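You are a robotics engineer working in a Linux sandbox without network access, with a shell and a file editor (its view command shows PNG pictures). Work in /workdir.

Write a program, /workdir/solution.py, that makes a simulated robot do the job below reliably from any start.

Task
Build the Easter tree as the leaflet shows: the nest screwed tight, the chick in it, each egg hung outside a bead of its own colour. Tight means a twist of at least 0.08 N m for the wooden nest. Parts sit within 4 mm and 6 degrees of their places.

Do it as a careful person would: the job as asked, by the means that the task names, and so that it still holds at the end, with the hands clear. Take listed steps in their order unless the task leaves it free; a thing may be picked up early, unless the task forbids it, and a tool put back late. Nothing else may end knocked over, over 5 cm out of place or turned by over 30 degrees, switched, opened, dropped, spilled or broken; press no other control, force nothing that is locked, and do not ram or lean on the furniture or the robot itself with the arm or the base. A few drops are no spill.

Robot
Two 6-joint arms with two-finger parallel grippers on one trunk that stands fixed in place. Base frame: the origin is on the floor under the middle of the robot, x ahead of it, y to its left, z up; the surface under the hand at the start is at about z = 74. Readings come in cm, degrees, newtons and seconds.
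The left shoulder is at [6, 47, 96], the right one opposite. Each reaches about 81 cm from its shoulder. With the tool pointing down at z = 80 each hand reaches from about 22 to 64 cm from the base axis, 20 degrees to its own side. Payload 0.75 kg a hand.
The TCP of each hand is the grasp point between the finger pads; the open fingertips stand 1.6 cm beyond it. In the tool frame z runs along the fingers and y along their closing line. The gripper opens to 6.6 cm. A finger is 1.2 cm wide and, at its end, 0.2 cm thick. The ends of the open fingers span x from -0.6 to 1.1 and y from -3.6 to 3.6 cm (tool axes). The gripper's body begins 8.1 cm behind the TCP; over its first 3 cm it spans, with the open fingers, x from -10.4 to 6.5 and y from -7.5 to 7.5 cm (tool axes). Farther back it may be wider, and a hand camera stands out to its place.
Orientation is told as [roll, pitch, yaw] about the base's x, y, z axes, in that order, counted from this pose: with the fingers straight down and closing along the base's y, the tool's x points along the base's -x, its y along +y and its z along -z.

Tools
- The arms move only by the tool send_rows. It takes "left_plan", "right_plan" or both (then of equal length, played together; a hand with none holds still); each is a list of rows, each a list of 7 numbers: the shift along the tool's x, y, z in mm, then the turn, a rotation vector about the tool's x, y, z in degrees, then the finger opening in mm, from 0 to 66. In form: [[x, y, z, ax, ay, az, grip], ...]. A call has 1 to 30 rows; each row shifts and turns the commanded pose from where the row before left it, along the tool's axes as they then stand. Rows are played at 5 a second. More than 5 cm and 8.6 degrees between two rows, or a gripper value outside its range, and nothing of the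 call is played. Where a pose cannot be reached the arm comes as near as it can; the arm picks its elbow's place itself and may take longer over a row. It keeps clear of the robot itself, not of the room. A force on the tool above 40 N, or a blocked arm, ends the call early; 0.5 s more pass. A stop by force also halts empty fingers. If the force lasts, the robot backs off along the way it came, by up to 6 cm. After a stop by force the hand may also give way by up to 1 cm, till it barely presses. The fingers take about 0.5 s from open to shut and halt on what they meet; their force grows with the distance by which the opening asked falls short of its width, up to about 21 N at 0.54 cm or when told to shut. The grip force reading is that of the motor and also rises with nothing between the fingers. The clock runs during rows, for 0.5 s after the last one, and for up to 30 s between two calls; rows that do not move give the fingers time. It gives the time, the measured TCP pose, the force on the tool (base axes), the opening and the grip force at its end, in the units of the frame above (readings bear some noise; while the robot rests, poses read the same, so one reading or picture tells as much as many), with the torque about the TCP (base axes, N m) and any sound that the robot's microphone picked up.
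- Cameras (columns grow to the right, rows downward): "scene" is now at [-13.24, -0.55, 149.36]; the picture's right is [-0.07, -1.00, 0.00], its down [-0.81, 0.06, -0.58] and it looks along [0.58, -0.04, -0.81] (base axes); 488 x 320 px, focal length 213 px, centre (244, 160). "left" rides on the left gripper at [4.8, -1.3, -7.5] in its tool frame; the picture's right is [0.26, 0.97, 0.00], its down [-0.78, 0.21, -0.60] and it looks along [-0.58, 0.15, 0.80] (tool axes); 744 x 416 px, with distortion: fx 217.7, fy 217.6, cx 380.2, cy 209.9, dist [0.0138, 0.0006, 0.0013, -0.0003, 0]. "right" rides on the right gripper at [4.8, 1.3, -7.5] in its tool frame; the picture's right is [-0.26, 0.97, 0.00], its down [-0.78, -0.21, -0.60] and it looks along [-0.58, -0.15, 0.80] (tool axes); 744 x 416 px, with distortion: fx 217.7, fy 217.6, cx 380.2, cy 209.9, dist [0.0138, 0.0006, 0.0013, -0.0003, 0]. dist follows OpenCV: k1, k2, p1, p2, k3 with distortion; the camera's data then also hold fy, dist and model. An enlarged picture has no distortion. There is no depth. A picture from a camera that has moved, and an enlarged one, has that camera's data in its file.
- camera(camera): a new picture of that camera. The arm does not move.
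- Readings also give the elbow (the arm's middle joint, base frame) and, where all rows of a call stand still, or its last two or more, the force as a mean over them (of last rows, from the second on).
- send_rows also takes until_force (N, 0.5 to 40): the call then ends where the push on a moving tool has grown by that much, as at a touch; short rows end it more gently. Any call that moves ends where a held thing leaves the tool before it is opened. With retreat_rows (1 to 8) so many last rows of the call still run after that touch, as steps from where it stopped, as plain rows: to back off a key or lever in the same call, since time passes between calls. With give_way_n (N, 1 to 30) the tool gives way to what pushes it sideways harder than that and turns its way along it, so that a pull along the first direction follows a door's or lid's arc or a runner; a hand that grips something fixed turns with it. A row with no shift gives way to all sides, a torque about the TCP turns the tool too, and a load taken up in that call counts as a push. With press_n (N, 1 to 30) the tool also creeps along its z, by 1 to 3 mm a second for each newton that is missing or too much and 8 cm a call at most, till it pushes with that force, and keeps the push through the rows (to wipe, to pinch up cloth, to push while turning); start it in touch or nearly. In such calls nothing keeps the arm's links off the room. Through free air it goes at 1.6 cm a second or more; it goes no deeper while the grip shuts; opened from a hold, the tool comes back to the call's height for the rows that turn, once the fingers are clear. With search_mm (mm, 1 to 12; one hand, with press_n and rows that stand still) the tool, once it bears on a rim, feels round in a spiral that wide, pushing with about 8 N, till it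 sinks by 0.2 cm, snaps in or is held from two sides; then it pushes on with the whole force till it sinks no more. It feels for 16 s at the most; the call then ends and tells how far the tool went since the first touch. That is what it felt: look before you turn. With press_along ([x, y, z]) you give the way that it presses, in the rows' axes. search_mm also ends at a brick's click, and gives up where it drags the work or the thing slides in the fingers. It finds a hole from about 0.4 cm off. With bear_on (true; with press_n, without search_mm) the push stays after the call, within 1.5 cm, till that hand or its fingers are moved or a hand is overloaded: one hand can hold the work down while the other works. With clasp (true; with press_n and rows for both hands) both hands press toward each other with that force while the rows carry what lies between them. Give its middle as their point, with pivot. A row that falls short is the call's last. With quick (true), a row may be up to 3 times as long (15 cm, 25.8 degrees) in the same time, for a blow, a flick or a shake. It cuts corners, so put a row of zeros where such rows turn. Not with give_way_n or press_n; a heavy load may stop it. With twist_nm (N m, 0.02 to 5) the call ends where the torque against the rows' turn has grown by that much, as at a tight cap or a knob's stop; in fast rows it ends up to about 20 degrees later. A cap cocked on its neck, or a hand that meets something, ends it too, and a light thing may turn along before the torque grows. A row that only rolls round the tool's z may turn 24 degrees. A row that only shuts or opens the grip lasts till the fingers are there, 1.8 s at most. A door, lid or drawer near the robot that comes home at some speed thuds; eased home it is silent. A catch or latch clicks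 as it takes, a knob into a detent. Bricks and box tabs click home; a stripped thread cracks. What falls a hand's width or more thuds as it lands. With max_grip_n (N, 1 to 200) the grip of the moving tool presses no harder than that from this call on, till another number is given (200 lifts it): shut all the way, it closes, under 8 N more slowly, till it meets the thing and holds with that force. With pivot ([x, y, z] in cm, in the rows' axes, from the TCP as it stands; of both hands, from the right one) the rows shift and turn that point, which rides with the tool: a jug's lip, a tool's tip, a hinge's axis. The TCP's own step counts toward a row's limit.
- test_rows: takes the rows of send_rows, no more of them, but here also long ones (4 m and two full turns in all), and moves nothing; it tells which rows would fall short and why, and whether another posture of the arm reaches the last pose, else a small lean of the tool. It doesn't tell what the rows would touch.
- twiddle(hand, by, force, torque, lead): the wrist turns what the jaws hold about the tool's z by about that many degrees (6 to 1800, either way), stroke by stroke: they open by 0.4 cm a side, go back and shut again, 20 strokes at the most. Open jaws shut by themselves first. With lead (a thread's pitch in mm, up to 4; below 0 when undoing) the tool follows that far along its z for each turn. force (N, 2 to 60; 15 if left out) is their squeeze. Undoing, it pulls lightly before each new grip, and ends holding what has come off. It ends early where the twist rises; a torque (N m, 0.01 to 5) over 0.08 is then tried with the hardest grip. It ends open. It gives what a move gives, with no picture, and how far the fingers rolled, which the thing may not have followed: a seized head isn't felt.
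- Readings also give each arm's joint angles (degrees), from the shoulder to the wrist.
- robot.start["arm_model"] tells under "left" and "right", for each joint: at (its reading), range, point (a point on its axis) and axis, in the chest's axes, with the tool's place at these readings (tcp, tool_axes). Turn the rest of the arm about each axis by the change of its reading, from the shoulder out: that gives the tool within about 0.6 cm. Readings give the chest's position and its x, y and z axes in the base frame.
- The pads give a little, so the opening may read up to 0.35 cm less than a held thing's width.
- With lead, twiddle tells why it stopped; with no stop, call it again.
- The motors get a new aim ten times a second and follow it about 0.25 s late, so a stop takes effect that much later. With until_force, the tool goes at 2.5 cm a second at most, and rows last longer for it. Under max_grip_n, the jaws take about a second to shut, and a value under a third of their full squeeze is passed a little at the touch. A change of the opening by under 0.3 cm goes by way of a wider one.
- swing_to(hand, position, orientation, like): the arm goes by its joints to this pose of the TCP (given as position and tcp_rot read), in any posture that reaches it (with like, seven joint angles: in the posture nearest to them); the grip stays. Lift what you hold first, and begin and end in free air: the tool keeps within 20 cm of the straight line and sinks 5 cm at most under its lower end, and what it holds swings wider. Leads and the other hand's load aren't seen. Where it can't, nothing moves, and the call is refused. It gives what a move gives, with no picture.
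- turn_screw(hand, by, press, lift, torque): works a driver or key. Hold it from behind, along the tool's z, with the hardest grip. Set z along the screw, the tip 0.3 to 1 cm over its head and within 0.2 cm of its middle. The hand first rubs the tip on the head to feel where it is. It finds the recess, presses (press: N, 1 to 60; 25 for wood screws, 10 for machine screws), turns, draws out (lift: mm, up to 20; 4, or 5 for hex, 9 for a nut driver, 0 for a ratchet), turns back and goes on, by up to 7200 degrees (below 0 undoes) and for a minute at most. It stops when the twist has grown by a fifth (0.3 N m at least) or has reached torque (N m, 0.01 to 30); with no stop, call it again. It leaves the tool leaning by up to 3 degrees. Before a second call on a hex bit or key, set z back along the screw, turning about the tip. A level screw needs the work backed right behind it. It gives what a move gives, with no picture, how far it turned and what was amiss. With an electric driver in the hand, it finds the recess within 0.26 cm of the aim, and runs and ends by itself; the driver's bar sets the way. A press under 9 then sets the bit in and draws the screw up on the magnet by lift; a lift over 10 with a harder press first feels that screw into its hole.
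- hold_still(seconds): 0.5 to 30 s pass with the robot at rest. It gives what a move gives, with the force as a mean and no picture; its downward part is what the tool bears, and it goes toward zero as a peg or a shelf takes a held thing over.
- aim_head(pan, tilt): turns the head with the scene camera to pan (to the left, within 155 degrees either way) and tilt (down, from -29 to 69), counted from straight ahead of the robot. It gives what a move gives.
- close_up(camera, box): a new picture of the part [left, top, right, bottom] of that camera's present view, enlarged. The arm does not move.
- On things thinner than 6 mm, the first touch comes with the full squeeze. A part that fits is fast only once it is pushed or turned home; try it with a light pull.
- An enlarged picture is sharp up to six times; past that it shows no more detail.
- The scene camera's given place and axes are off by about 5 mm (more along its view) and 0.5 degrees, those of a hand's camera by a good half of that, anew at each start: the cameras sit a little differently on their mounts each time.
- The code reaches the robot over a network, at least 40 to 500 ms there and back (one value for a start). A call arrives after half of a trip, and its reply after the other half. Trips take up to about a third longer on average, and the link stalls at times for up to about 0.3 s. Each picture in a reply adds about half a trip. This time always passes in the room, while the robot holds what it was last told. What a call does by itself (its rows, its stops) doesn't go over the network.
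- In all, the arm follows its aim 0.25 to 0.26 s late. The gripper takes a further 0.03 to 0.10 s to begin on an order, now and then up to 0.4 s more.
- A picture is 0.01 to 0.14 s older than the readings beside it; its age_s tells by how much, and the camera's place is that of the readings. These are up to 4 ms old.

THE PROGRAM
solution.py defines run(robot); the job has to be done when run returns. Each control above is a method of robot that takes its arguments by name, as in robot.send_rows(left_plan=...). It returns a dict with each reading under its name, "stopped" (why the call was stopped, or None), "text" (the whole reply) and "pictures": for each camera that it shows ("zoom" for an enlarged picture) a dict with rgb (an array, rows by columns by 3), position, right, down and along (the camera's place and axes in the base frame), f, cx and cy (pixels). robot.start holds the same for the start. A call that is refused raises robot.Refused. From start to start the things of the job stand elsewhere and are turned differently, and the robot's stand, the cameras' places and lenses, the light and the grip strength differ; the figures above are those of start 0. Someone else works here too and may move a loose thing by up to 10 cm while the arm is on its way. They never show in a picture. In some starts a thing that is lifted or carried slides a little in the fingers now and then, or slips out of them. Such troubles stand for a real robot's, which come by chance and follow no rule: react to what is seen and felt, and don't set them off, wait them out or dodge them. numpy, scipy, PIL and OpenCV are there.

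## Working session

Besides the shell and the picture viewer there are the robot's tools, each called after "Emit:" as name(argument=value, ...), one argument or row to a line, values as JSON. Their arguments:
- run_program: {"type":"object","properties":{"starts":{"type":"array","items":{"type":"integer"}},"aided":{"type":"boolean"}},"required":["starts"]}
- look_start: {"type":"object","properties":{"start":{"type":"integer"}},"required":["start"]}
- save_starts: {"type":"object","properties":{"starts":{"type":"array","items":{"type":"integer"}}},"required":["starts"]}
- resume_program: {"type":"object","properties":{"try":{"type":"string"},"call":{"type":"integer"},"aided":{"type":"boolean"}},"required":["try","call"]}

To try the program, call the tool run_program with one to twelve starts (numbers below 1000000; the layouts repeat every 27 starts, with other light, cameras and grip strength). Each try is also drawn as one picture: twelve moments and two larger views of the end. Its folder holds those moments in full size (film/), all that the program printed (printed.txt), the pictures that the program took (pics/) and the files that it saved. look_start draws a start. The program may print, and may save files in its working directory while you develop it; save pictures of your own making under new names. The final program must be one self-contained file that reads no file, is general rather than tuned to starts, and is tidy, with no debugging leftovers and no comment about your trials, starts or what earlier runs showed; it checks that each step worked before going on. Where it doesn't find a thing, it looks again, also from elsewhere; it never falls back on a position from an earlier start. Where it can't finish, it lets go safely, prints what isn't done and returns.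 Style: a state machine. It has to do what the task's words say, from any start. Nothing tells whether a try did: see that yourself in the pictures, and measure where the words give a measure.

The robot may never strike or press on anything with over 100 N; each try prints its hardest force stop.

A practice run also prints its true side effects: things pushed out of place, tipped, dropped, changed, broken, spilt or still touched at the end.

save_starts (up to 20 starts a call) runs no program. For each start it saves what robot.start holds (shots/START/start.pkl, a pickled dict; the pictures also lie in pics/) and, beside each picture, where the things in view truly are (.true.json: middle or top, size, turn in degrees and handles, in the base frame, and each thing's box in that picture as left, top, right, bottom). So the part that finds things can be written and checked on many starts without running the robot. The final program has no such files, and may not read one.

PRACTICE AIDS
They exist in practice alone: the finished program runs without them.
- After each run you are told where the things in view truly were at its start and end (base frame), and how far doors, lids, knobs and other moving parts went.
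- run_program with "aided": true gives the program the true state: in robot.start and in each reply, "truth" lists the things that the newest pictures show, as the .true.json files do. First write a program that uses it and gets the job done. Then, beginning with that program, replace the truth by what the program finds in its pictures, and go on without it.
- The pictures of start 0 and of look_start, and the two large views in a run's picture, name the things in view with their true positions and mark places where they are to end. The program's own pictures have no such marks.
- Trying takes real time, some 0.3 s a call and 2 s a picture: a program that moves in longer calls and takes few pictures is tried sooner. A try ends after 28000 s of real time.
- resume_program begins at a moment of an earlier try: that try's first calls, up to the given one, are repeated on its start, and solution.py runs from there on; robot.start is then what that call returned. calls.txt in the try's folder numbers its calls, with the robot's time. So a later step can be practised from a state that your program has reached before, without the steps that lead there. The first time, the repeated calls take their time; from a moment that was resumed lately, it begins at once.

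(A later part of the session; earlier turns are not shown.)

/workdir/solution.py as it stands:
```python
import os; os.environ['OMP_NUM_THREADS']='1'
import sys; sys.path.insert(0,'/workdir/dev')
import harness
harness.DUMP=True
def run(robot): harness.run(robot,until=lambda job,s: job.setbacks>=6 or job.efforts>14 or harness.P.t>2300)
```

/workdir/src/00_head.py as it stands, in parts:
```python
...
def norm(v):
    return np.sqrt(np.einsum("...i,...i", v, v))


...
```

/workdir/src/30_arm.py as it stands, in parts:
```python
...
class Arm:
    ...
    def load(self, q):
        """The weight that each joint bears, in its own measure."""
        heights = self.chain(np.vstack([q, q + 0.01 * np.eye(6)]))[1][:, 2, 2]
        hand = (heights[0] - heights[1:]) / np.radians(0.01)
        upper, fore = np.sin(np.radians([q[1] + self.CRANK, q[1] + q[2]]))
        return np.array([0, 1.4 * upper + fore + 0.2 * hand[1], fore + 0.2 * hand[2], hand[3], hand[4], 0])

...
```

Emit:
run_program(
  starts=[171,172,173,174,175,176,177,178,179,180,181,182],
)

```text
start 171: the program ran to its end; ended at 1595 s after 1015 calls; force stops 0; side effects: none; picture: runs/041_start171/film.png
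truly, at the start (base frame, cm): long trunk piece middle [40.4, 7.7, 79.2], turned 149.0 degrees; longest branch middle [32.7, -7.0, 75.7], turned -90.0 degrees; hanging egg middle [41.9, -56.5, 77.7], turned -137.0 degrees; hanging egg middle [51.4, -35.2, 77.7], turned 98.0 degrees; short trunk piece middle [66.5, 9.2, 75.6], turned 92.0 degrees; long branch middle [32.7, -37.0, 75.7], turned -90.0 degrees; hanging egg middle [38.4, -48.0, 77.7], turned 180.0 degrees; hanging egg middle [71.6, -53.3, 77.1], turned -16.0 degrees; short trunk piece middle [41.9, 13.7, 77.7], turned -67.0 degrees; short branch middle [39.0, -7.0, 75.7], turned -90.0 degrees; hanging egg middle [33.9, -65.6, 77.1], turned -79.0 degrees; studded trunk piece middle [65.6, 14.7, 76.7], turned 111.0 degrees; shortest branch middle [39.0, -37.0, 75.7], turned -90.0 degrees; hanging egg middle [61.2, -46.6, 77.7], turned 105.0 degrees; hanging egg middle [57.8, -36.5, 77.7], turned 78.0 degrees; wooden chick middle [46.0, 2.4, 76.8], turned 0.0 degrees
truly, at the end (base frame, cm): long trunk piece middle [47.3, -22.8, 81.4], turned 157.0 degrees; longest branch middle [47.3, -22.8, 84.4], turned -23.0 degrees; hanging egg middle [36.6, -18.3, 81.3], turned -102.0 degrees; short trunk piece middle [47.2, -22.9, 92.2], turned 157.0 degrees; long branch middle [47.2, -22.9, 89.0], turned 66.0 degrees; hanging egg middle [51.1, -14.0, 85.9], turned -26.0 degrees; hanging egg middle [43.4, -31.7, 85.9], turned -37.0 degrees; short trunk piece middle [47.2, -22.8, 87.6], turned -23.0 degrees; short branch middle [47.3, -22.9, 93.5], turned -24.0 degrees; hanging egg middle [40.8, -20.0, 90.5], turned 67.0 degrees; studded trunk piece middle [47.2, -22.9, 96.4], turned 69.0 degrees; shortest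 branch middle [47.2, -22.9, 98.1], turned -113.0 degrees; hanging egg middle [45.4, -27.4, 95.1], turned 154.0 degrees; hanging egg middle [49.3, -18.2, 95.1], turned -24.0 degrees; wooden chick middle [47.4, -23.1, 101.8], turned 9.0 degrees; wooden nest middle [47.2, -22.9, 99.5], turned -48.0 degrees

start 172: the program ran to its end; ended at 1368 s after 1009 calls; force stops 0; side effects: none; picture: runs/041_start172/film.png
truly, at the start (base frame, cm): long trunk piece middle [40.1, 32.5, 75.6], turned -178.0 degrees; longest branch middle [27.7, 3.0, 75.7], turned -90.0 degrees; hanging egg middle [41.4, -57.5, 75.3], turned 21.0 degrees; hanging egg middle [44.0, -40.8, 77.8], turned -90.0 degrees; short trunk piece middle [30.3, 21.1, 77.7], turned -7.0 degrees; long branch middle [27.7, -27.0, 75.7], turned -90.0 degrees; hanging egg middle [28.1, -42.1, 77.7], turned 0.0 degrees; short trunk piece middle [37.9, 21.9, 77.7], turned 175.0 degrees; short branch middle [34.0, 3.0, 75.7], turned -90.0 degrees; hanging egg middle [50.7, -58.7, 77.1], turned 66.0 degrees; hanging egg middle [33.5, -49.8, 77.7], turned 1.0 degrees; studded trunk piece middle [40.6, 4.2, 77.3], turned -34.0 degrees; shortest branch middle [36.8, -34.2, 75.7], turned -75.0 degrees; hanging egg middle [48.2, -57.1, 75.3], turned 178.0 degrees; hanging egg middle [48.0, -29.4, 77.7], turned -108.0 degrees; wooden chick middle [46.7, 14.3, 76.8], turned -57.0 degrees
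truly, at the end (base frame, cm): long trunk piece middle [43.1, -17.1, 81.4], turned 179.0 degrees; longest branch middle [43.1, -17.1, 84.4], turned -91.0 degrees; hanging egg middle [42.9, -28.7, 81.3], turned 166.0 degrees; hanging egg middle [43.4, -5.5, 81.3], turned -179.0 degrees; short trunk piece middle [43.1, -17.1, 87.6], turned -1.0 degrees; long branch middle [43.1, -17.1, 88.9], turned 179.0 degrees; hanging egg middle [33.4, -16.9, 85.9], turned 93.0 degrees; hanging egg middle [52.6, -17.2, 85.9], turned -83.0 degrees; short trunk piece middle [43.1, -17.1, 92.2], turned -89.0 degrees; short branch middle [43.1, -17.1, 93.5], turned -91.0 degrees; hanging egg middle [43.0, -24.0, 90.5], turned -179.0 degrees; hanging egg middle [43.2, -9.8, 90.5], turned 178.0 degrees; studded trunk piece middle [43.1, -17.1, 96.4], turned 3.0 degrees; shortest branch middle [43.1, -17.1, 98.1], turned 1.0 degrees; hanging egg middle [48.4, -17.0, 95.1], turned 95.0 degrees; hanging egg middle [38.0, -17.1, 95.1], turned 93.0 degrees

start 173: the program ran to its end; ended at 1771 s after 970 calls; force stops 0; side effects: none; picture: runs/041_start173/film.png
truly, at the start (base frame, cm): long trunk piece middle [47.2, 1.8, 79.2], turned 160.0 degrees; longest branch middle [27.7, 3.0, 75.7], turned -90.0 degrees; hanging egg middle [48.6, -27.6, 77.7], turned 55.0 degrees; hanging egg middle [47.8, -50.3, 77.7], turned 80.0 degrees; short trunk piece middle [72.0, 24.5, 77.1], turned -141.0 degrees; long branch middle [26.7, -38.7, 75.7], turned -85.0 degrees; hanging egg middle [38.9, -40.4, 77.7], turned 80.0 degrees; hanging egg middle [35.3, -46.3, 77.7], turned 108.0 degrees; short trunk piece middle [41.8, 1.7, 77.7], turned -110.0 degrees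; short branch middle [34.0, 3.0, 75.7], turned -90.0 degrees; hanging egg middle [56.7, -46.3, 77.7], turned -81.0 degrees; hanging egg middle [32.8, -39.8, 77.7], turned 10.0 degrees; studded trunk piece middle [51.7, 30.3, 76.7], turned 122.0 degrees; shortest branch middle [34.0, -27.0, 75.7], turned -90.0 degrees; hanging egg middle [63.9, -39.9, 77.1], turned 55.0 degrees; hanging egg middle [40.2, -46.9, 77.7], turned 80.0 degrees
truly, at the end (base frame, cm): long trunk piece middle [41.9, -14.5, 81.4], turned 169.0 degrees; longest branch middle [41.8, -14.5, 84.4], turned -11.0 degrees; hanging egg middle [30.6, -12.3, 81.3], turned -85.0 degrees; hanging egg middle [53.3, -16.7, 81.3], turned 82.0 degrees; short trunk piece middle [41.8, -14.5, 92.2], turned -11.0 degrees; long branch middle [41.8, -14.5, 89.0], turned 79.0 degrees; hanging egg middle [43.7, -5.1, 85.9], turned -11.0 degrees; hanging egg middle [40.0, -23.9, 85.9], turned 164.0 degrees; short trunk piece middle [41.8, -14.5, 87.6], turned -11.0 degrees; short branch middle [41.8, -14.5, 93.5], turned -12.0 degrees; hanging egg middle [34.9, -13.0, 90.5], turned -105.0 degrees; hanging egg middle [48.9, -16.0, 90.5], turned 83.0 degrees; studded trunk piece middle [41.8, -14.5, 96.4], turned 168.0 degrees; shortest branch middle [41.8, -14.5, 98.1], turned -103.0 degrees; hanging egg middle [43.0, -9.5, 95.1], turned -13.0 degrees; hanging egg middle [40.6, -19.4, 95.1], turned -9.0 degrees

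start 174: the program ran to its end; ended at 1331 s after 1004 calls; force stops 0; side effects: none; picture: runs/041_start174/film.png
truly, at the start (base frame, cm): long trunk piece middle [42.3, 21.7, 79.2], turned -85.0 degrees; longest branch middle [27.7, 3.0, 75.7], turned -90.0 degrees; hanging egg middle [32.3, -15.2, 77.7], turned -4.0 degrees; hanging egg middle [35.7, -43.5, 77.7], turned 9.0 degrees; short trunk piece middle [35.6, 17.9, 77.7], turned 83.0 degrees; long branch middle [27.7, -27.0, 75.7], turned -90.0 degrees; hanging egg middle [39.4, -57.1, 77.1], turned 152.0 degrees; hanging egg middle [61.7, -39.9, 77.1], turned 118.0 degrees; short trunk piece middle [49.0, 21.4, 77.7], turned 117.0 degrees; short branch middle [34.0, 3.0, 75.7], turned -90.0 degrees; hanging egg middle [48.4, -49.4, 77.7], turned 26.0 degrees; hanging egg middle [39.0, -31.2, 77.7], turned -127.0 degrees; studded trunk piece middle [52.6, 9.7, 77.3], turned 1.0 degrees; shortest branch middle [34.0, -27.0, 75.7], turned -90.0 degrees; hanging egg middle [49.2, -25.3, 77.7], turned -110.0 degrees; wooden chick middle [68.2, 15.8, 76.2], turned -157.0 degrees
truly, at the end (base frame, cm): long trunk piece middle [43.1, -15.7, 81.4], turned -102.0 degrees; longest branch middle [43.1, -15.7, 84.4], turned -13.0 degrees; hanging egg middle [31.7, -13.1, 81.3], turned -104.0 degrees; hanging egg middle [54.5, -18.3, 81.3], turned 67.0 degrees; short trunk piece middle [43.1, -15.7, 87.6], turned 76.0 degrees; long branch middle [43.1, -15.7, 88.9], turned -105.0 degrees; hanging egg middle [40.6, -24.7, 85.9], turned -38.0 degrees; hanging egg middle [45.6, -6.4, 85.9], turned -33.0 degrees; short trunk piece middle [43.1, -15.7, 92.2], turned 78.0 degrees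; short branch middle [43.1, -15.7, 93.5], turned -14.0 degrees; hanging egg middle [50.1, -17.4, 90.5], turned 76.0 degrees; hanging egg middle [36.1, -14.0, 90.5], turned 80.0 degrees; studded trunk piece middle [43.1, -15.7, 96.4], turned 79.0 degrees; shortest branch middle [43.1, -15.7, 98.1], turned 78.0 degrees; hanging egg middle [44.2, -10.5, 95.1], turned -13.0 degrees; hanging egg middle [42.0, -20.8, 95.1], turned 167.0 degrees

start 175: the program ran to its end; ended at 1400 s after 973 calls; force stops 0; side effects: none; picture: runs/041_start175/film.png
truly, at the start (base frame, cm): long trunk piece middle [35.4, 14.1, 79.2], turned 10.0 degrees; longest branch middle [27.7, -7.0, 75.7], turned -90.0 degrees; hanging egg middle [48.6, -35.6, 77.7], turned 104.0 degrees; short trunk piece middle [39.7, 22.3, 77.1], turned -12.0 degrees; long branch middle [27.7, -37.0, 75.7], turned -90.0 degrees; hanging egg middle [35.6, -67.0, 77.1], turned 100.0 degrees; hanging egg middle [47.9, -41.6, 77.7], turned 32.0 degrees; short trunk piece middle [45.5, 10.6, 77.7], turned 159.0 degrees; short branch middle [34.0, -7.0, 75.7], turned -90.0 degrees; hanging egg middle [37.9, -48.8, 77.7], turned -81.0 degrees; hanging egg middle [36.9, -54.4, 77.7], turned -4.0 degrees; studded trunk piece middle [50.6, 21.8, 75.6], turned -173.0 degrees; shortest branch middle [34.0, -37.0, 75.7], turned -90.0 degrees; hanging egg middle [48.2, -51.1, 77.7], turned 163.0 degrees; hanging egg middle [61.9, -51.9, 77.1], turned -113.0 degrees; wooden chick middle [39.9, 5.4, 76.8], turned 85.0 degrees
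truly, at the end (base frame, cm): long trunk piece middle [46.1, -21.9, 81.4], turned -12.0 degrees; longest branch middle [46.0, -21.9, 84.4], turned -102.0 degrees; hanging egg middle [43.5, -33.2, 81.3], turned 158.0 degrees; hanging egg middle [48.6, -10.5, 81.3], turned -31.0 degrees; short trunk piece middle [46.0, -21.9, 92.2], turned -11.0 degrees; long branch middle [46.0, -21.9, 88.9], turned 168.0 degrees; hanging egg middle [36.8, -19.9, 85.9], turned -82.0 degrees; short trunk piece middle [46.0, -21.9, 87.6], turned 168.0 degrees; short branch middle [46.0, -21.9, 93.5], turned -102.0 degrees; hanging egg middle [47.5, -14.8, 90.5], turned -15.0 degrees; hanging egg middle [44.5, -29.0, 90.5], turned -13.0 degrees; studded trunk piece middle [46.0, -21.9, 96.4], turned 170.0 degrees; shortest branch middle [46.0, -21.9, 98.1], turned -12.0 degrees; hanging egg middle [50.9, -22.9, 95.1], turned -100.0 degrees; hanging egg middle [40.8, -20.8, 95.1], turned -99.0 degrees; wooden chick middle [46.3, -21.8, 101.8], turned 126.0 degrees

start 176: the program ran to its end; ended at 1667 s after 1076 calls; force stops 0; side effects: none; picture: runs/041_start176/film.png
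truly, at the start (base frame, cm): long trunk piece middle [40.1, 26.7, 75.6], turned 6.0 degrees; longest branch middle [32.7, -2.0, 75.7], turned -90.0 degrees; hanging egg middle [41.0, -47.8, 77.7], turned 170.0 degrees; hanging egg middle [45.6, -33.6, 77.7], turned 90.0 degrees; short trunk piece middle [56.0, 27.0, 75.6], turned 1.0 degrees; long branch middle [32.7, -32.0, 75.7], turned -90.0 degrees; hanging egg middle [59.2, -31.3, 77.7], turned -13.0 degrees; short trunk piece middle [43.5, 12.3, 77.7], turned -167.0 degrees; short branch middle [39.0, -2.0, 75.7], turned -90.0 degrees; hanging egg middle [61.4, -57.4, 77.1], turned -53.0 degrees; hanging egg middle [49.4, -55.4, 77.7], turned -62.0 degrees; studded trunk piece middle [63.9, 13.5, 76.7], turned 7.0 degrees; shortest branch middle [39.0, -32.0, 75.7], turned -90.0 degrees; hanging egg middle [67.3, -44.2, 77.1], turned 179.0 degrees; hanging egg middle [51.9, -30.9, 77.7], turned 103.0 degrees; wooden chick middle [51.3, 6.5, 76.8], turned -31.0 degrees
truly, at the end (base frame, cm): long trunk piece middle [45.2, -18.9, 81.4], turned -108.0 degrees; longest branch middle [45.2, -18.9, 84.4], turned -19.0 degrees; hanging egg middle [34.2, -15.1, 81.3], turned -107.0 degrees; short trunk piece middle [45.2, -18.9, 92.2], turned 73.0 degrees; long branch middle [45.2, -18.9, 89.0], turned 69.0 degrees; hanging egg middle [41.8, -27.9, 85.9], turned -35.0 degrees; hanging egg middle [48.6, -10.0, 85.9], turned 159.0 degrees; short trunk piece middle [45.2, -18.9, 87.6], turned -109.0 degrees; short branch middle [45.2, -18.9, 93.5], turned -19.0 degrees; hanging egg middle [38.4, -16.6, 90.5], turned -108.0 degrees; studded trunk piece middle [45.2, -18.9, 96.4], turned -17.0 degrees; shortest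 branch middle [45.2, -18.9, 98.1], turned -109.0 degrees; hanging egg middle [46.9, -14.0, 95.1], turned 160.0 degrees; hanging egg middle [43.5, -23.9, 95.1], turned 159.0 degrees; wooden chick middle [45.2, -18.9, 101.8], turned 27.0 degrees; wooden nest middle [45.2, -18.9, 99.5], turned 109.0 degrees

start 177: the program ran to its end; ended at 1849 s after 1219 calls; force stops 0; side effects: none; picture: runs/041_start177/film.png
truly, at the start (base frame, cm): long trunk piece middle [37.3, -12.0, 79.2], turned 7.0 degrees; longest branch middle [35.6, 6.0, 75.7], turned -84.0 degrees; hanging egg middle [41.3, -43.9, 77.7], turned 30.0 degrees; hanging egg middle [73.3, -48.8, 75.4], turned -125.0 degrees; short trunk piece middle [43.8, 18.5, 77.7], turned 120.0 degrees; long branch middle [37.7, -27.0, 75.7], turned -90.0 degrees; hanging egg middle [57.8, -45.9, 77.7], turned 134.0 degrees; hanging egg middle [49.4, -34.7, 77.7], turned -53.0 degrees; short trunk piece middle [43.8, 9.5, 77.7], turned 27.0 degrees; short branch middle [57.6, 6.2, 75.7], turned 143.0 degrees; hanging egg middle [72.8, -38.2, 77.1], turned -167.0 degrees; hanging egg middle [47.8, -48.8, 77.7], turned 109.0 degrees; studded trunk piece middle [46.3, 32.6, 76.7], turned 55.0 degrees; shortest branch middle [44.0, -27.0, 75.7], turned -90.0 degrees; hanging egg middle [57.3, -54.1, 77.1], turned -140.0 degrees; hanging egg middle [51.4, -25.7, 77.7], turned -66.0 degrees
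truly, at the end (base frame, cm): long trunk piece middle [46.0, -21.9, 81.4], turned -19.0 degrees; longest branch middle [46.0, -21.9, 84.4], turned -20.0 degrees; hanging egg middle [35.1, -17.8, 81.3], turned -98.0 degrees; short trunk piece middle [46.0, -21.9, 92.2], turned 161.0 degrees; long branch middle [46.0, -21.9, 89.0], turned -110.0 degrees; hanging egg middle [49.4, -12.7, 85.9], turned -20.0 degrees; hanging egg middle [42.7, -31.0, 85.9], turned -18.0 degrees; short trunk piece middle [46.0, -21.9, 87.6], turned 69.0 degrees; short branch middle [46.0, -21.9, 93.5], turned 159.0 degrees; hanging egg middle [52.8, -24.5, 90.5], turned -111.0 degrees; hanging egg middle [39.3, -19.3, 90.5], turned -113.0 degrees; studded trunk piece middle [46.0, -21.9, 96.4], turned 72.0 degrees; shortest branch middle [46.0, -21.8, 98.1], turned -108.0 degrees; hanging egg middle [44.4, -26.7, 95.1], turned -19.0 degrees; hanging egg middle [47.6, -17.0, 95.1], turned -20.0 degrees; wooden chick middle [46.1, -21.7, 101.8], turned 174.0 degrees

start 178: the program ran to its end; ended at 1277 s after 963 calls; force stops 0; side effects: none; picture: runs/041_start178/film.png
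truly, at the start (base frame, cm): long trunk piece middle [50.4, 18.9, 79.2], turned -110.0 degrees; longest branch middle [27.7, 3.0, 75.7], turned -90.0 degrees; hanging egg middle [52.0, -30.0, 77.8], turned -90.0 degrees; hanging egg middle [37.6, -40.0, 77.7], turned 82.0 degrees; short trunk piece middle [50.1, 12.2, 77.7], turned -111.0 degrees; long branch middle [27.7, -27.0, 75.7], turned -90.0 degrees; hanging egg middle [68.2, -44.6, 77.1], turned 159.0 degrees; hanging egg middle [31.7, -44.2, 77.7], turned 65.0 degrees; short trunk piece middle [61.5, 25.9, 75.6], turned -85.0 degrees; short branch middle [36.6, 9.9, 75.7], turned 97.0 degrees; hanging egg middle [32.8, -11.0, 77.7], turned 47.0 degrees; hanging egg middle [40.7, -56.0, 77.1], turned -21.0 degrees; studded trunk piece middle [46.2, 2.5, 77.3], turned 157.0 degrees; shortest branch middle [34.0, -27.0, 75.7], turned -90.0 degrees; hanging egg middle [38.2, -47.6, 77.7], turned -46.0 degrees; hanging egg middle [61.8, -36.2, 77.1], turned -35.0 degrees
truly, at the end (base frame, cm): long trunk piece middle [43.0, -15.7, 81.4], turned -100.0 degrees; longest branch middle [43.0, -15.7, 84.4], turned -11.0 degrees; hanging egg middle [54.4, -17.9, 81.3], turned -101.0 degrees; hanging egg middle [31.7, -13.6, 81.3], turned -91.0 degrees; short trunk piece middle [43.0, -15.7, 87.6], turned -101.0 degrees; long branch middle [43.0, -15.7, 88.9], turned 78.0 degrees; hanging egg middle [41.1, -24.8, 85.9], turned 160.0 degrees; hanging egg middle [44.9, -6.2, 85.9], turned 167.0 degrees; short trunk piece middle [43.0, -15.7, 92.2], turned -10.0 degrees; short branch middle [43.0, -15.7, 93.5], turned 168.0 degrees; hanging egg middle [36.0, -14.3, 90.5], turned 94.0 degrees; hanging egg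 middle [50.1, -17.2, 90.5], turned -98.0 degrees; studded trunk piece middle [43.0, -15.7, 96.4], turned -99.0 degrees; shortest branch middle [43.0, -15.7, 98.1], turned -100.0 degrees; hanging egg middle [42.1, -20.9, 95.1], turned -12.0 degrees; hanging egg middle [43.9, -10.8, 95.1], turned 167.0 degrees

start 179: the program ran to its end; ended at 1658 s after 1197 calls; force stops 0; side effects: none; picture: runs/041_start179/film.png
truly, at the start (base frame, cm): long trunk piece middle [61.5, 21.3, 79.2], turned 92.0 degrees; longest branch middle [32.7, 3.0, 75.7], turned -90.0 degrees; hanging egg middle [53.3, -30.1, 77.7], turned -164.0 degrees; hanging egg middle [48.0, -57.5, 77.1], turned -80.0 degrees; short trunk piece middle [43.0, 15.8, 77.7], turned 101.0 degrees; long branch middle [32.7, -27.0, 75.7], turned -90.0 degrees; hanging egg middle [42.9, -49.8, 77.7], turned -76.0 degrees; hanging egg middle [53.4, -35.6, 77.7], turned -168.0 degrees; short trunk piece middle [53.7, 21.5, 77.7], turned -79.0 degrees; short branch middle [39.0, 3.0, 75.7], turned -90.0 degrees; hanging egg middle [48.5, -50.6, 77.7], turned -165.0 degrees; studded trunk piece middle [45.6, 6.0, 77.3], turned 108.0 degrees; shortest branch middle [39.0, -27.0, 75.7], turned -90.0 degrees; hanging egg middle [40.3, -41.0, 77.7], turned 152.0 degrees; wooden chick middle [60.3, 26.3, 76.8], turned -47.0 degrees; wooden nest middle [43.4, 24.8, 75.8], turned 21.0 degrees
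truly, at the end (base frame, cm): long trunk piece middle [44.0, -16.4, 81.4], turned 76.0 degrees; longest branch middle [44.0, -16.4, 84.4], turned -15.0 degrees; hanging egg middle [32.8, -13.5, 81.3], turned 68.0 degrees; hanging egg middle [55.2, -19.5, 81.3], turned 85.0 degrees; short trunk piece middle [44.0, -16.4, 87.6], turned 165.0 degrees; long branch middle [43.9, -16.5, 88.9], turned 74.0 degrees; hanging egg middle [41.2, -25.7, 85.9], turned -20.0 degrees; hanging egg middle [46.6, -7.2, 85.9], turned -24.0 degrees; short trunk piece middle [43.9, -16.5, 92.2], turned -106.0 degrees; short branch middle [43.9, -16.5, 93.5], turned -17.0 degrees; hanging egg middle [50.8, -18.6, 90.5], turned -106.0 degrees; hanging egg middle [37.1, -14.3, 90.5], turned -107.0 degrees; studded trunk piece middle [43.9, -16.5, 96.4], turned 164.0 degrees; shortest branch middle [43.9, -16.5, 98.1], turned -108.0 degrees; hanging egg middle [42.3, -21.4, 95.1], turned 160.0 degrees; hanging egg middle [45.5, -11.7, 95.1], turned 163.0 degrees

start 180: the program ran to its end; ended at 1397 s after 1068 calls; force stops 0; side effects: none; picture: runs/041_start180/film.png
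truly, at the start (base frame, cm): long trunk piece middle [29.8, 20.5, 79.2], turned 84.0 degrees; longest branch middle [27.7, 3.0, 75.7], turned -90.0 degrees; hanging egg middle [67.1, -49.4, 77.1], turned 140.0 degrees; hanging egg middle [55.4, -45.4, 77.7], turned -12.0 degrees; short trunk piece middle [59.0, 20.9, 77.3], turned -172.0 degrees; long branch middle [27.7, -27.0, 75.7], turned -90.0 degrees; hanging egg middle [39.1, -58.0, 75.3], turned -175.0 degrees; hanging egg middle [60.5, -57.5, 77.1], turned -42.0 degrees; short trunk piece middle [61.3, 28.7, 75.6], turned -68.0 degrees; short branch middle [34.0, 3.0, 75.7], turned -90.0 degrees; hanging egg middle [45.0, -53.5, 77.1], turned -3.0 degrees; hanging egg middle [61.2, -39.5, 77.1], turned 70.0 degrees; studded trunk piece middle [42.4, -25.6, 77.3], turned -137.0 degrees; shortest branch middle [34.0, -27.0, 75.7], turned -90.0 degrees; hanging egg middle [48.0, -44.9, 77.7], turned 158.0 degrees; hanging egg middle [36.9, -42.4, 77.7], turned 23.0 degrees
truly, at the end (base frame, cm): long trunk piece middle [42.1, -15.9, 81.4], turned 74.0 degrees; longest branch middle [42.1, -15.9, 84.4], turned -18.0 degrees; hanging egg middle [31.0, -12.2, 81.3], turned 75.0 degrees; hanging egg middle [53.0, -19.5, 81.3], turned -108.0 degrees; short trunk piece middle [42.1, -15.9, 87.6], turned 162.0 degrees; long branch middle [42.1, -15.9, 88.9], turned -110.0 degrees; hanging egg middle [45.3, -6.8, 85.9], turned -29.0 degrees; hanging egg middle [38.9, -24.8, 85.9], turned 165.0 degrees; short trunk piece middle [42.1, -15.9, 92.2], turned 73.0 degrees; short branch middle [42.1, -15.9, 93.5], turned -19.0 degrees; hanging egg middle [48.6, -18.2, 90.5], turned 71.0 degrees; hanging egg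 middle [35.4, -13.6, 90.5], turned 70.0 degrees; studded trunk piece middle [42.0, -15.9, 96.4], turned 163.0 degrees; shortest branch middle [42.0, -15.9, 98.1], turned -105.0 degrees; hanging egg middle [40.6, -21.0, 95.1], turned -13.0 degrees; hanging egg middle [43.5, -10.9, 95.1], turned 162.0 degrees

start 181: the program ran to its end; ended at 1449 s after 1077 calls; force stops 0; side effects: none; picture: runs/041_start181/film.png
truly, at the start (base frame, cm): long trunk piece middle [46.2, 31.9, 79.2], turned 97.0 degrees; longest branch middle [27.7, 8.0, 75.7], turned -90.0 degrees; hanging egg middle [52.0, -25.0, 77.8], turned -90.0 degrees; hanging egg middle [39.1, -47.3, 77.1], turned -83.0 degrees; short trunk piece middle [42.1, 6.5, 77.7], turned -154.0 degrees; long branch middle [27.7, -22.0, 75.7], turned -90.0 degrees; hanging egg middle [47.6, -52.2, 75.3], turned 23.0 degrees; hanging egg middle [63.4, -37.0, 77.1], turned -54.0 degrees; short trunk piece middle [60.5, 34.2, 75.6], turned -54.0 degrees; short branch middle [34.0, 8.0, 75.7], turned -90.0 degrees; hanging egg middle [31.7, -38.0, 77.7], turned 23.0 degrees; hanging egg middle [56.5, -34.4, 77.7], turned -172.0 degrees; studded trunk piece middle [41.8, 20.7, 77.3], turned -4.0 degrees; shortest branch middle [34.0, -22.0, 75.7], turned -90.0 degrees; hanging egg middle [39.0, -24.3, 77.7], turned 58.0 degrees; hanging egg middle [33.3, -44.0, 77.7], turned 48.0 degrees
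truly, at the end (base frame, cm): long trunk piece middle [41.6, -13.4, 81.4], turned 80.0 degrees; longest branch middle [41.6, -13.4, 84.4], turned -11.0 degrees; hanging egg middle [53.1, -15.6, 81.3], turned -96.0 degrees; hanging egg middle [30.2, -11.2, 81.3], turned 91.0 degrees; short trunk piece middle [41.6, -13.4, 87.6], turned -101.0 degrees; long branch middle [41.6, -13.4, 88.9], turned -102.0 degrees; hanging egg middle [39.6, -22.8, 85.9], turned 167.0 degrees; hanging egg middle [43.6, -3.9, 85.9], turned 151.0 degrees; short trunk piece middle [41.6, -13.4, 92.2], turned -101.0 degrees; short branch middle [41.6, -13.4, 93.5], turned -13.0 degrees; hanging egg middle [34.6, -11.8, 90.5], turned 63.0 degrees; hanging egg middle [48.8, -15.0, 90.5], turned -100.0 degrees; studded trunk piece middle [41.6, -13.4, 96.4], turned 81.0 degrees; shortest branch middle [41.6, -13.4, 98.1], turned -100.0 degrees; hanging egg middle [40.7, -18.6, 95.1], turned 169.0 degrees; hanging egg middle [42.6, -8.2, 95.1], turned 167.0 degrees

start 182: the program ran to its end; ended at 1274 s after 1022 calls; force stops 0; side effects: none; picture: runs/041_start182/film.png
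truly, at the start (base frame, cm): long trunk piece middle [51.4, 14.0, 79.2], turned 166.0 degrees; longest branch middle [27.7, 3.0, 75.7], turned -90.0 degrees; hanging egg middle [38.7, -47.1, 77.7], turned -76.0 degrees; hanging egg middle [64.1, -57.1, 77.1], turned -121.0 degrees; short trunk piece middle [46.9, 31.0, 75.6], turned 0.0 degrees; long branch middle [27.7, -27.0, 75.7], turned -90.0 degrees; hanging egg middle [53.8, -26.1, 77.7], turned -19.0 degrees; hanging egg middle [34.4, -41.7, 77.7], turned -77.0 degrees; short trunk piece middle [60.6, 19.9, 77.1], turned -125.0 degrees; short branch middle [33.6, 11.3, 75.7], turned 98.0 degrees; hanging egg middle [39.2, -40.6, 77.7], turned 86.0 degrees; hanging egg middle [46.9, -49.9, 77.7], turned 177.0 degrees; studded trunk piece middle [46.3, 14.0, 77.3], turned 166.0 degrees; shortest branch middle [37.7, -30.6, 75.7], turned 50.0 degrees; hanging egg middle [63.9, -50.5, 75.3], turned 86.0 degrees; hanging egg middle [33.1, -2.5, 77.7], turned 86.0 degrees
truly, at the end (base frame, cm): long trunk piece middle [42.0, -14.9, 81.4], turned 170.0 degrees; longest branch middle [42.0, -14.9, 84.4], turned -11.0 degrees; hanging egg middle [53.2, -17.1, 81.3], turned -101.0 degrees; hanging egg middle [30.6, -12.6, 81.3], turned -93.0 degrees; short trunk piece middle [42.0, -14.8, 92.2], turned -11.0 degrees; long branch middle [42.0, -14.9, 89.0], turned -102.0 degrees; hanging egg middle [39.9, -24.1, 85.9], turned -33.0 degrees; hanging egg middle [44.1, -5.4, 85.9], turned 168.0 degrees; short trunk piece middle [42.0, -14.9, 87.6], turned 169.0 degrees; short branch middle [42.0, -14.8, 93.5], turned 167.0 degrees; hanging egg middle [49.1, -16.4, 90.5], turned 81.0 degrees; hanging egg middle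 [35.1, -13.3, 90.5], turned 79.0 degrees; studded trunk piece middle [42.0, -14.8, 96.4], turned -99.0 degrees; shortest branch middle [42.0, -14.8, 98.1], turned 82.0 degrees; hanging egg middle [42.8, -9.7, 95.1], turned 157.0 degrees; hanging egg middle [41.2, -20.1, 95.1], turned 169.0 degrees
```

```bash
cd /workdir && cp bak/solution_r038.py solution.py; for r in runs/041_*; do grep -H "Setback" $r/log.txt | sed 's/runs.//; s/.log.txt//; s/!! Setback://' | cut -c1-100 | head -6; done; for r in runs/04[01]_*; do echo -n "$r: "; tail -1 $r/log.txt | cut -c1-60 | tr '\n' ' '; grep -c " WIND" $r/log.txt | tr '\n' ' '; grep "idle" $r/log.txt | awk '{if($4<3.8) printf "SLID(%s) ",$4}'; grep "  twist " $r/log.txt | tail -2 | awk '{printf "%.3f ",$4}'; echo -n " max attempt: "; grep -o "attempt [0-9]* " $r/log.txt | awk '{if($2>m)m=$2} END{printf "%d", m}'; echo -n " cpu "; grep -o "cpu=[0-9]*" $r/log.txt | tail -1; done
```

```text
041_start180:142  the longest branch has moved
runs/040_start159: 1057 END built 18 8 0.175 0.185  max attempt: 3 cpu cpu=172
runs/040_start160: 986 END built 18 8 0.174 0.183  max attempt: 1 cpu cpu=165
runs/040_start161: 1137 END built 18 8 0.171 0.173  max attempt: 2 cpu cpu=188
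runs/040_start162: 1058 END built 18 8 0.154 0.202  max attempt: 2 cpu cpu=182
runs/040_start163: 1012 END built 18 8 0.170 0.173  max attempt: 4 cpu cpu=184
runs/040_start164: 1078 END built 18 8 0.166 0.187  max attempt: 2 cpu cpu=180
runs/040_start165: 984 END built 18 8 0.166 0.177  max attempt: 6 cpu cpu=188
runs/040_start166: 1123 END built 18 8 0.181 0.200  max attempt: 5 cpu cpu=185
runs/040_start167: 1120 END built 18 8 0.168 0.196  max attempt: 3 cpu cpu=199
runs/040_start168: 1021 END built 18 8 0.164 0.185  max attempt: 1 cpu cpu=203
runs/040_start169: 1200 END built 18 8 0.140 0.208  max attempt: 13 cpu cpu=200
runs/040_start170: 1156 END built 18 8 0.147 0.196  max attempt: 3 cpu cpu=194
runs/041_start171: 1015 END built 18 8 0.171 0.250  max attempt: 2 cpu cpu=179
runs/041_start172: 1009 END built 18 8 0.200 0.197  max attempt: 2 cpu cpu=195
runs/041_start173: 970 END built 18 8 0.177 0.186  max attempt: 1 cpu cpu=164
runs/041_start174: 1004 END built 18 8 0.171 0.218  max attempt: 1 cpu cpu=175
runs/041_start175: 973 END built 18 8 0.170 0.220  max attempt: 1 cpu cpu=179
runs/041_start176: 1076 END built 18 8 0.175 0.194  max attempt: 4 cpu cpu=185
runs/041_start177: 1219 END built 18 8 0.140 0.214  max attempt: 4 cpu cpu=221
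runs/041_start178: 963 END built 18 8 0.195 0.176  max attempt: 1 cpu cpu=165
runs/041_start179: 1197 END built 18 8 0.181 0.215  max attempt: 2 cpu cpu=211
runs/041_start180: 1068 END built 18 8 0.167 0.177  max attempt: 1 cpu cpu=199
runs/041_start181: 1077 END built 18 8 0.168 0.217  max attempt: 1 cpu cpu=188
runs/041_start182: 1022 END built 18 8 0.156 0.213  max attempt: 1 cpu cpu=178
```

```bash
cd /workdir && tools/build && cmp solution.py bak/solution_r038.py && echo identical; tools/lint; sed -n 1,40p solution.py; echo ...; grep -n "#" solution.py | grep -v -- "# ------" ; echo; grep -n -i -E "open\(|pickle|import os|imwrite|imread|truth|trial|earlier|run [0-9]|start [0-9]|debug|TODO|print\(|sleep" solution.py; ls runs/041_start182/pics | tail -24 | tr '\n' ' '
```

```text
2409 lines; longest 124
identical
"""Builds the Easter tree of the leaflet. Lengths are in cm, angles in degrees."""
import contextlib
import copy
import functools
import itertools

import cv2
import numpy as np
from numpy.linalg import inv
from scipy.sparse.csgraph import dijkstra
from scipy.spatial import cKDTree
from scipy.spatial.transform import Rotation

# ---------------------------------------------------------------- geometry

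UP = np.array([0.0, 0.0, 1.0])


def unit(v):
    v = np.asarray(v, float)
    return v / np.maximum(norm(v), 1e-12)[..., None]


def norm(v):
    return np.sqrt(np.einsum("...i,...i", v, v))


def wrap(angle, period=360.0):
    return (angle + period / 2) % period - period / 2


def heading(v):
    return np.degrees(np.arctan2(v[1], v[0]))


def level(angle):
    """Horizontal unit vector(s) of a heading."""
    a = np.radians(angle)
    return np.stack([np.cos(a), np.sin(a), 0 * a], -1)

...
129:# A solid gives its signed distance, its sharp edges and the outline of its round
130:# sides from an eye. Edges are rows of a point and a tangent; a tangent of double
131:# length marks an edge that is known to be lighter on its left.
511:# log(red / green) and log(blue / green) under white light
857:    # kinematics
921:    # motion
1032:    # pictures
1104:        self.mirages = []  # sightings that a closer look did not bear out
1768:        self.held = None  # the part's pose in the tool frame
1769:        self.origin = None  # the tool's pose when it took the part

747:        trials = np.zeros((1, len(spread)))
749:            trials = np.repeat(trials, 1200 // len(trials), 0)
750:            trials += random.normal(0, scatter, trials.shape) * random.random((len(trials), 1)) ** 0.3
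751:            score = sum(len(pixels) * view.agreement(pixels + np.tensordot(trials, slopes, 1), normals, cell)
752:                        for view, pixels, normals, slopes, cell in traces) - 0.05 * norm(trials) ** 2
753:            trials = trials[np.argsort(-score)[:kept]]
754:        return trials[0] * spread
1777:            print("Setback:", trouble)
1850:        print("Not done: " + ", ".join(kind.name for kind in to_do) if to_do else "The Easter tree is built.")
972_zoom.json 972_zoom.png 979_zoom.json 979_zoom.png 981_zoom.json 981_zoom.png 982_zoom.json 982_zoom.png 983_zoom.json 983_zoom.png 988_zoom.json 988_zoom.png 989_zoom.json 989_zoom.png 991_zoom.json 991_zoom.png 992_zoom.json 992_zoom.png 994_zoom.json 994_zoom.png 995_zoom.json 995_zoom.png 999_zoom.json 999_zoom.png 
```

```bash
cd /workdir && cat > dev/t_endview.py <<'EOF'
# crops of the finished tree from the last survey pictures of each run given
import sys,glob,json,os,numpy as np,cv2
sys.path.insert(0,'/workdir/dev')
tiles=[]
for spec in sys.argv[1:]:
    run,x,y=spec.split(':'); P=np.array([float(x),float(y),90.])
    fs=sorted(glob.glob(f'/workdir/runs/{run}/pics/*_zoom.json'),key=lambda f:int(os.path.basename(f).split('_')[0]))[-8:]
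    out=np.zeros((460,400,3),np.uint8); eye=None
    for f in fs:
        c=json.load(open(f)); pos=np.array(c['position'])
        if pos[2]<140: continue
        a=P-pos; a/=np.linalg.norm(a); r=np.cross(a,[0,0,1]); r/=np.linalg.norm(r); d=np.cross(a,r)
        K=np.array([[c['f'],0,c['cx']],[0,c['f'],c['cy']],[0,0,1]]); K0=np.array([[1150,0,200],[0,1150,215],[0,0,1.]])
        H=K0@np.array([r,d,a])@np.array([c['right'],c['down'],c['along']]).T@np.linalg.inv(K)
        cv2.warpPerspective(cv2.imread(f[:-4]+'png'),H,(400,460),out,borderMode=cv2.BORDER_TRANSPARENT)
    cv2.putText(out,run,(5,20),0,.6,(0,0,255),2); tiles.append(out)
while len(tiles)%4: tiles.append(0*tiles[0])
cv2.imwrite('/workdir/pics/ends.png',np.vstack([np.hstack(tiles[k:k+4]) for k in range(0,len(tiles),4)]))
EOF
python3 dev/t_endview.py 041_start182:42:-15 041_start174:43:-16 040_start160:46:-22 041_start171:47:-23
```

```text
(no output)
```

View /workdir/pics/ends.png

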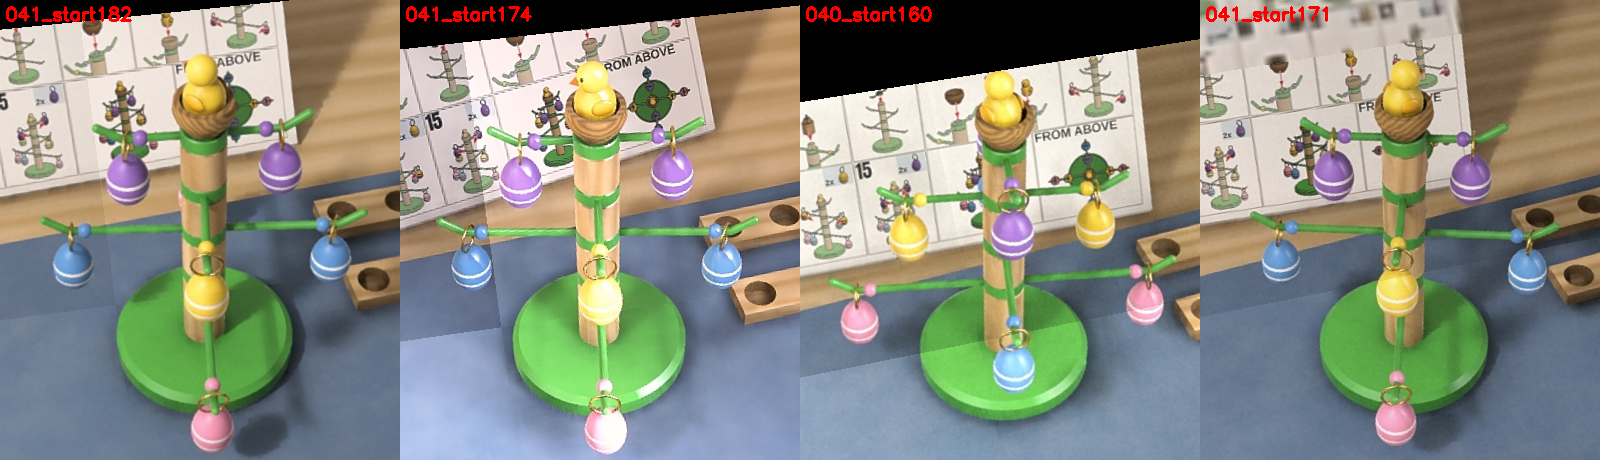

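```bash
cd /workdir && cmp solution.py bak/solution_r038.py && echo identical; df -h /workdir | tail -1
```

```text
identical
/dev/vda        252G   44G   38G  54% /
```

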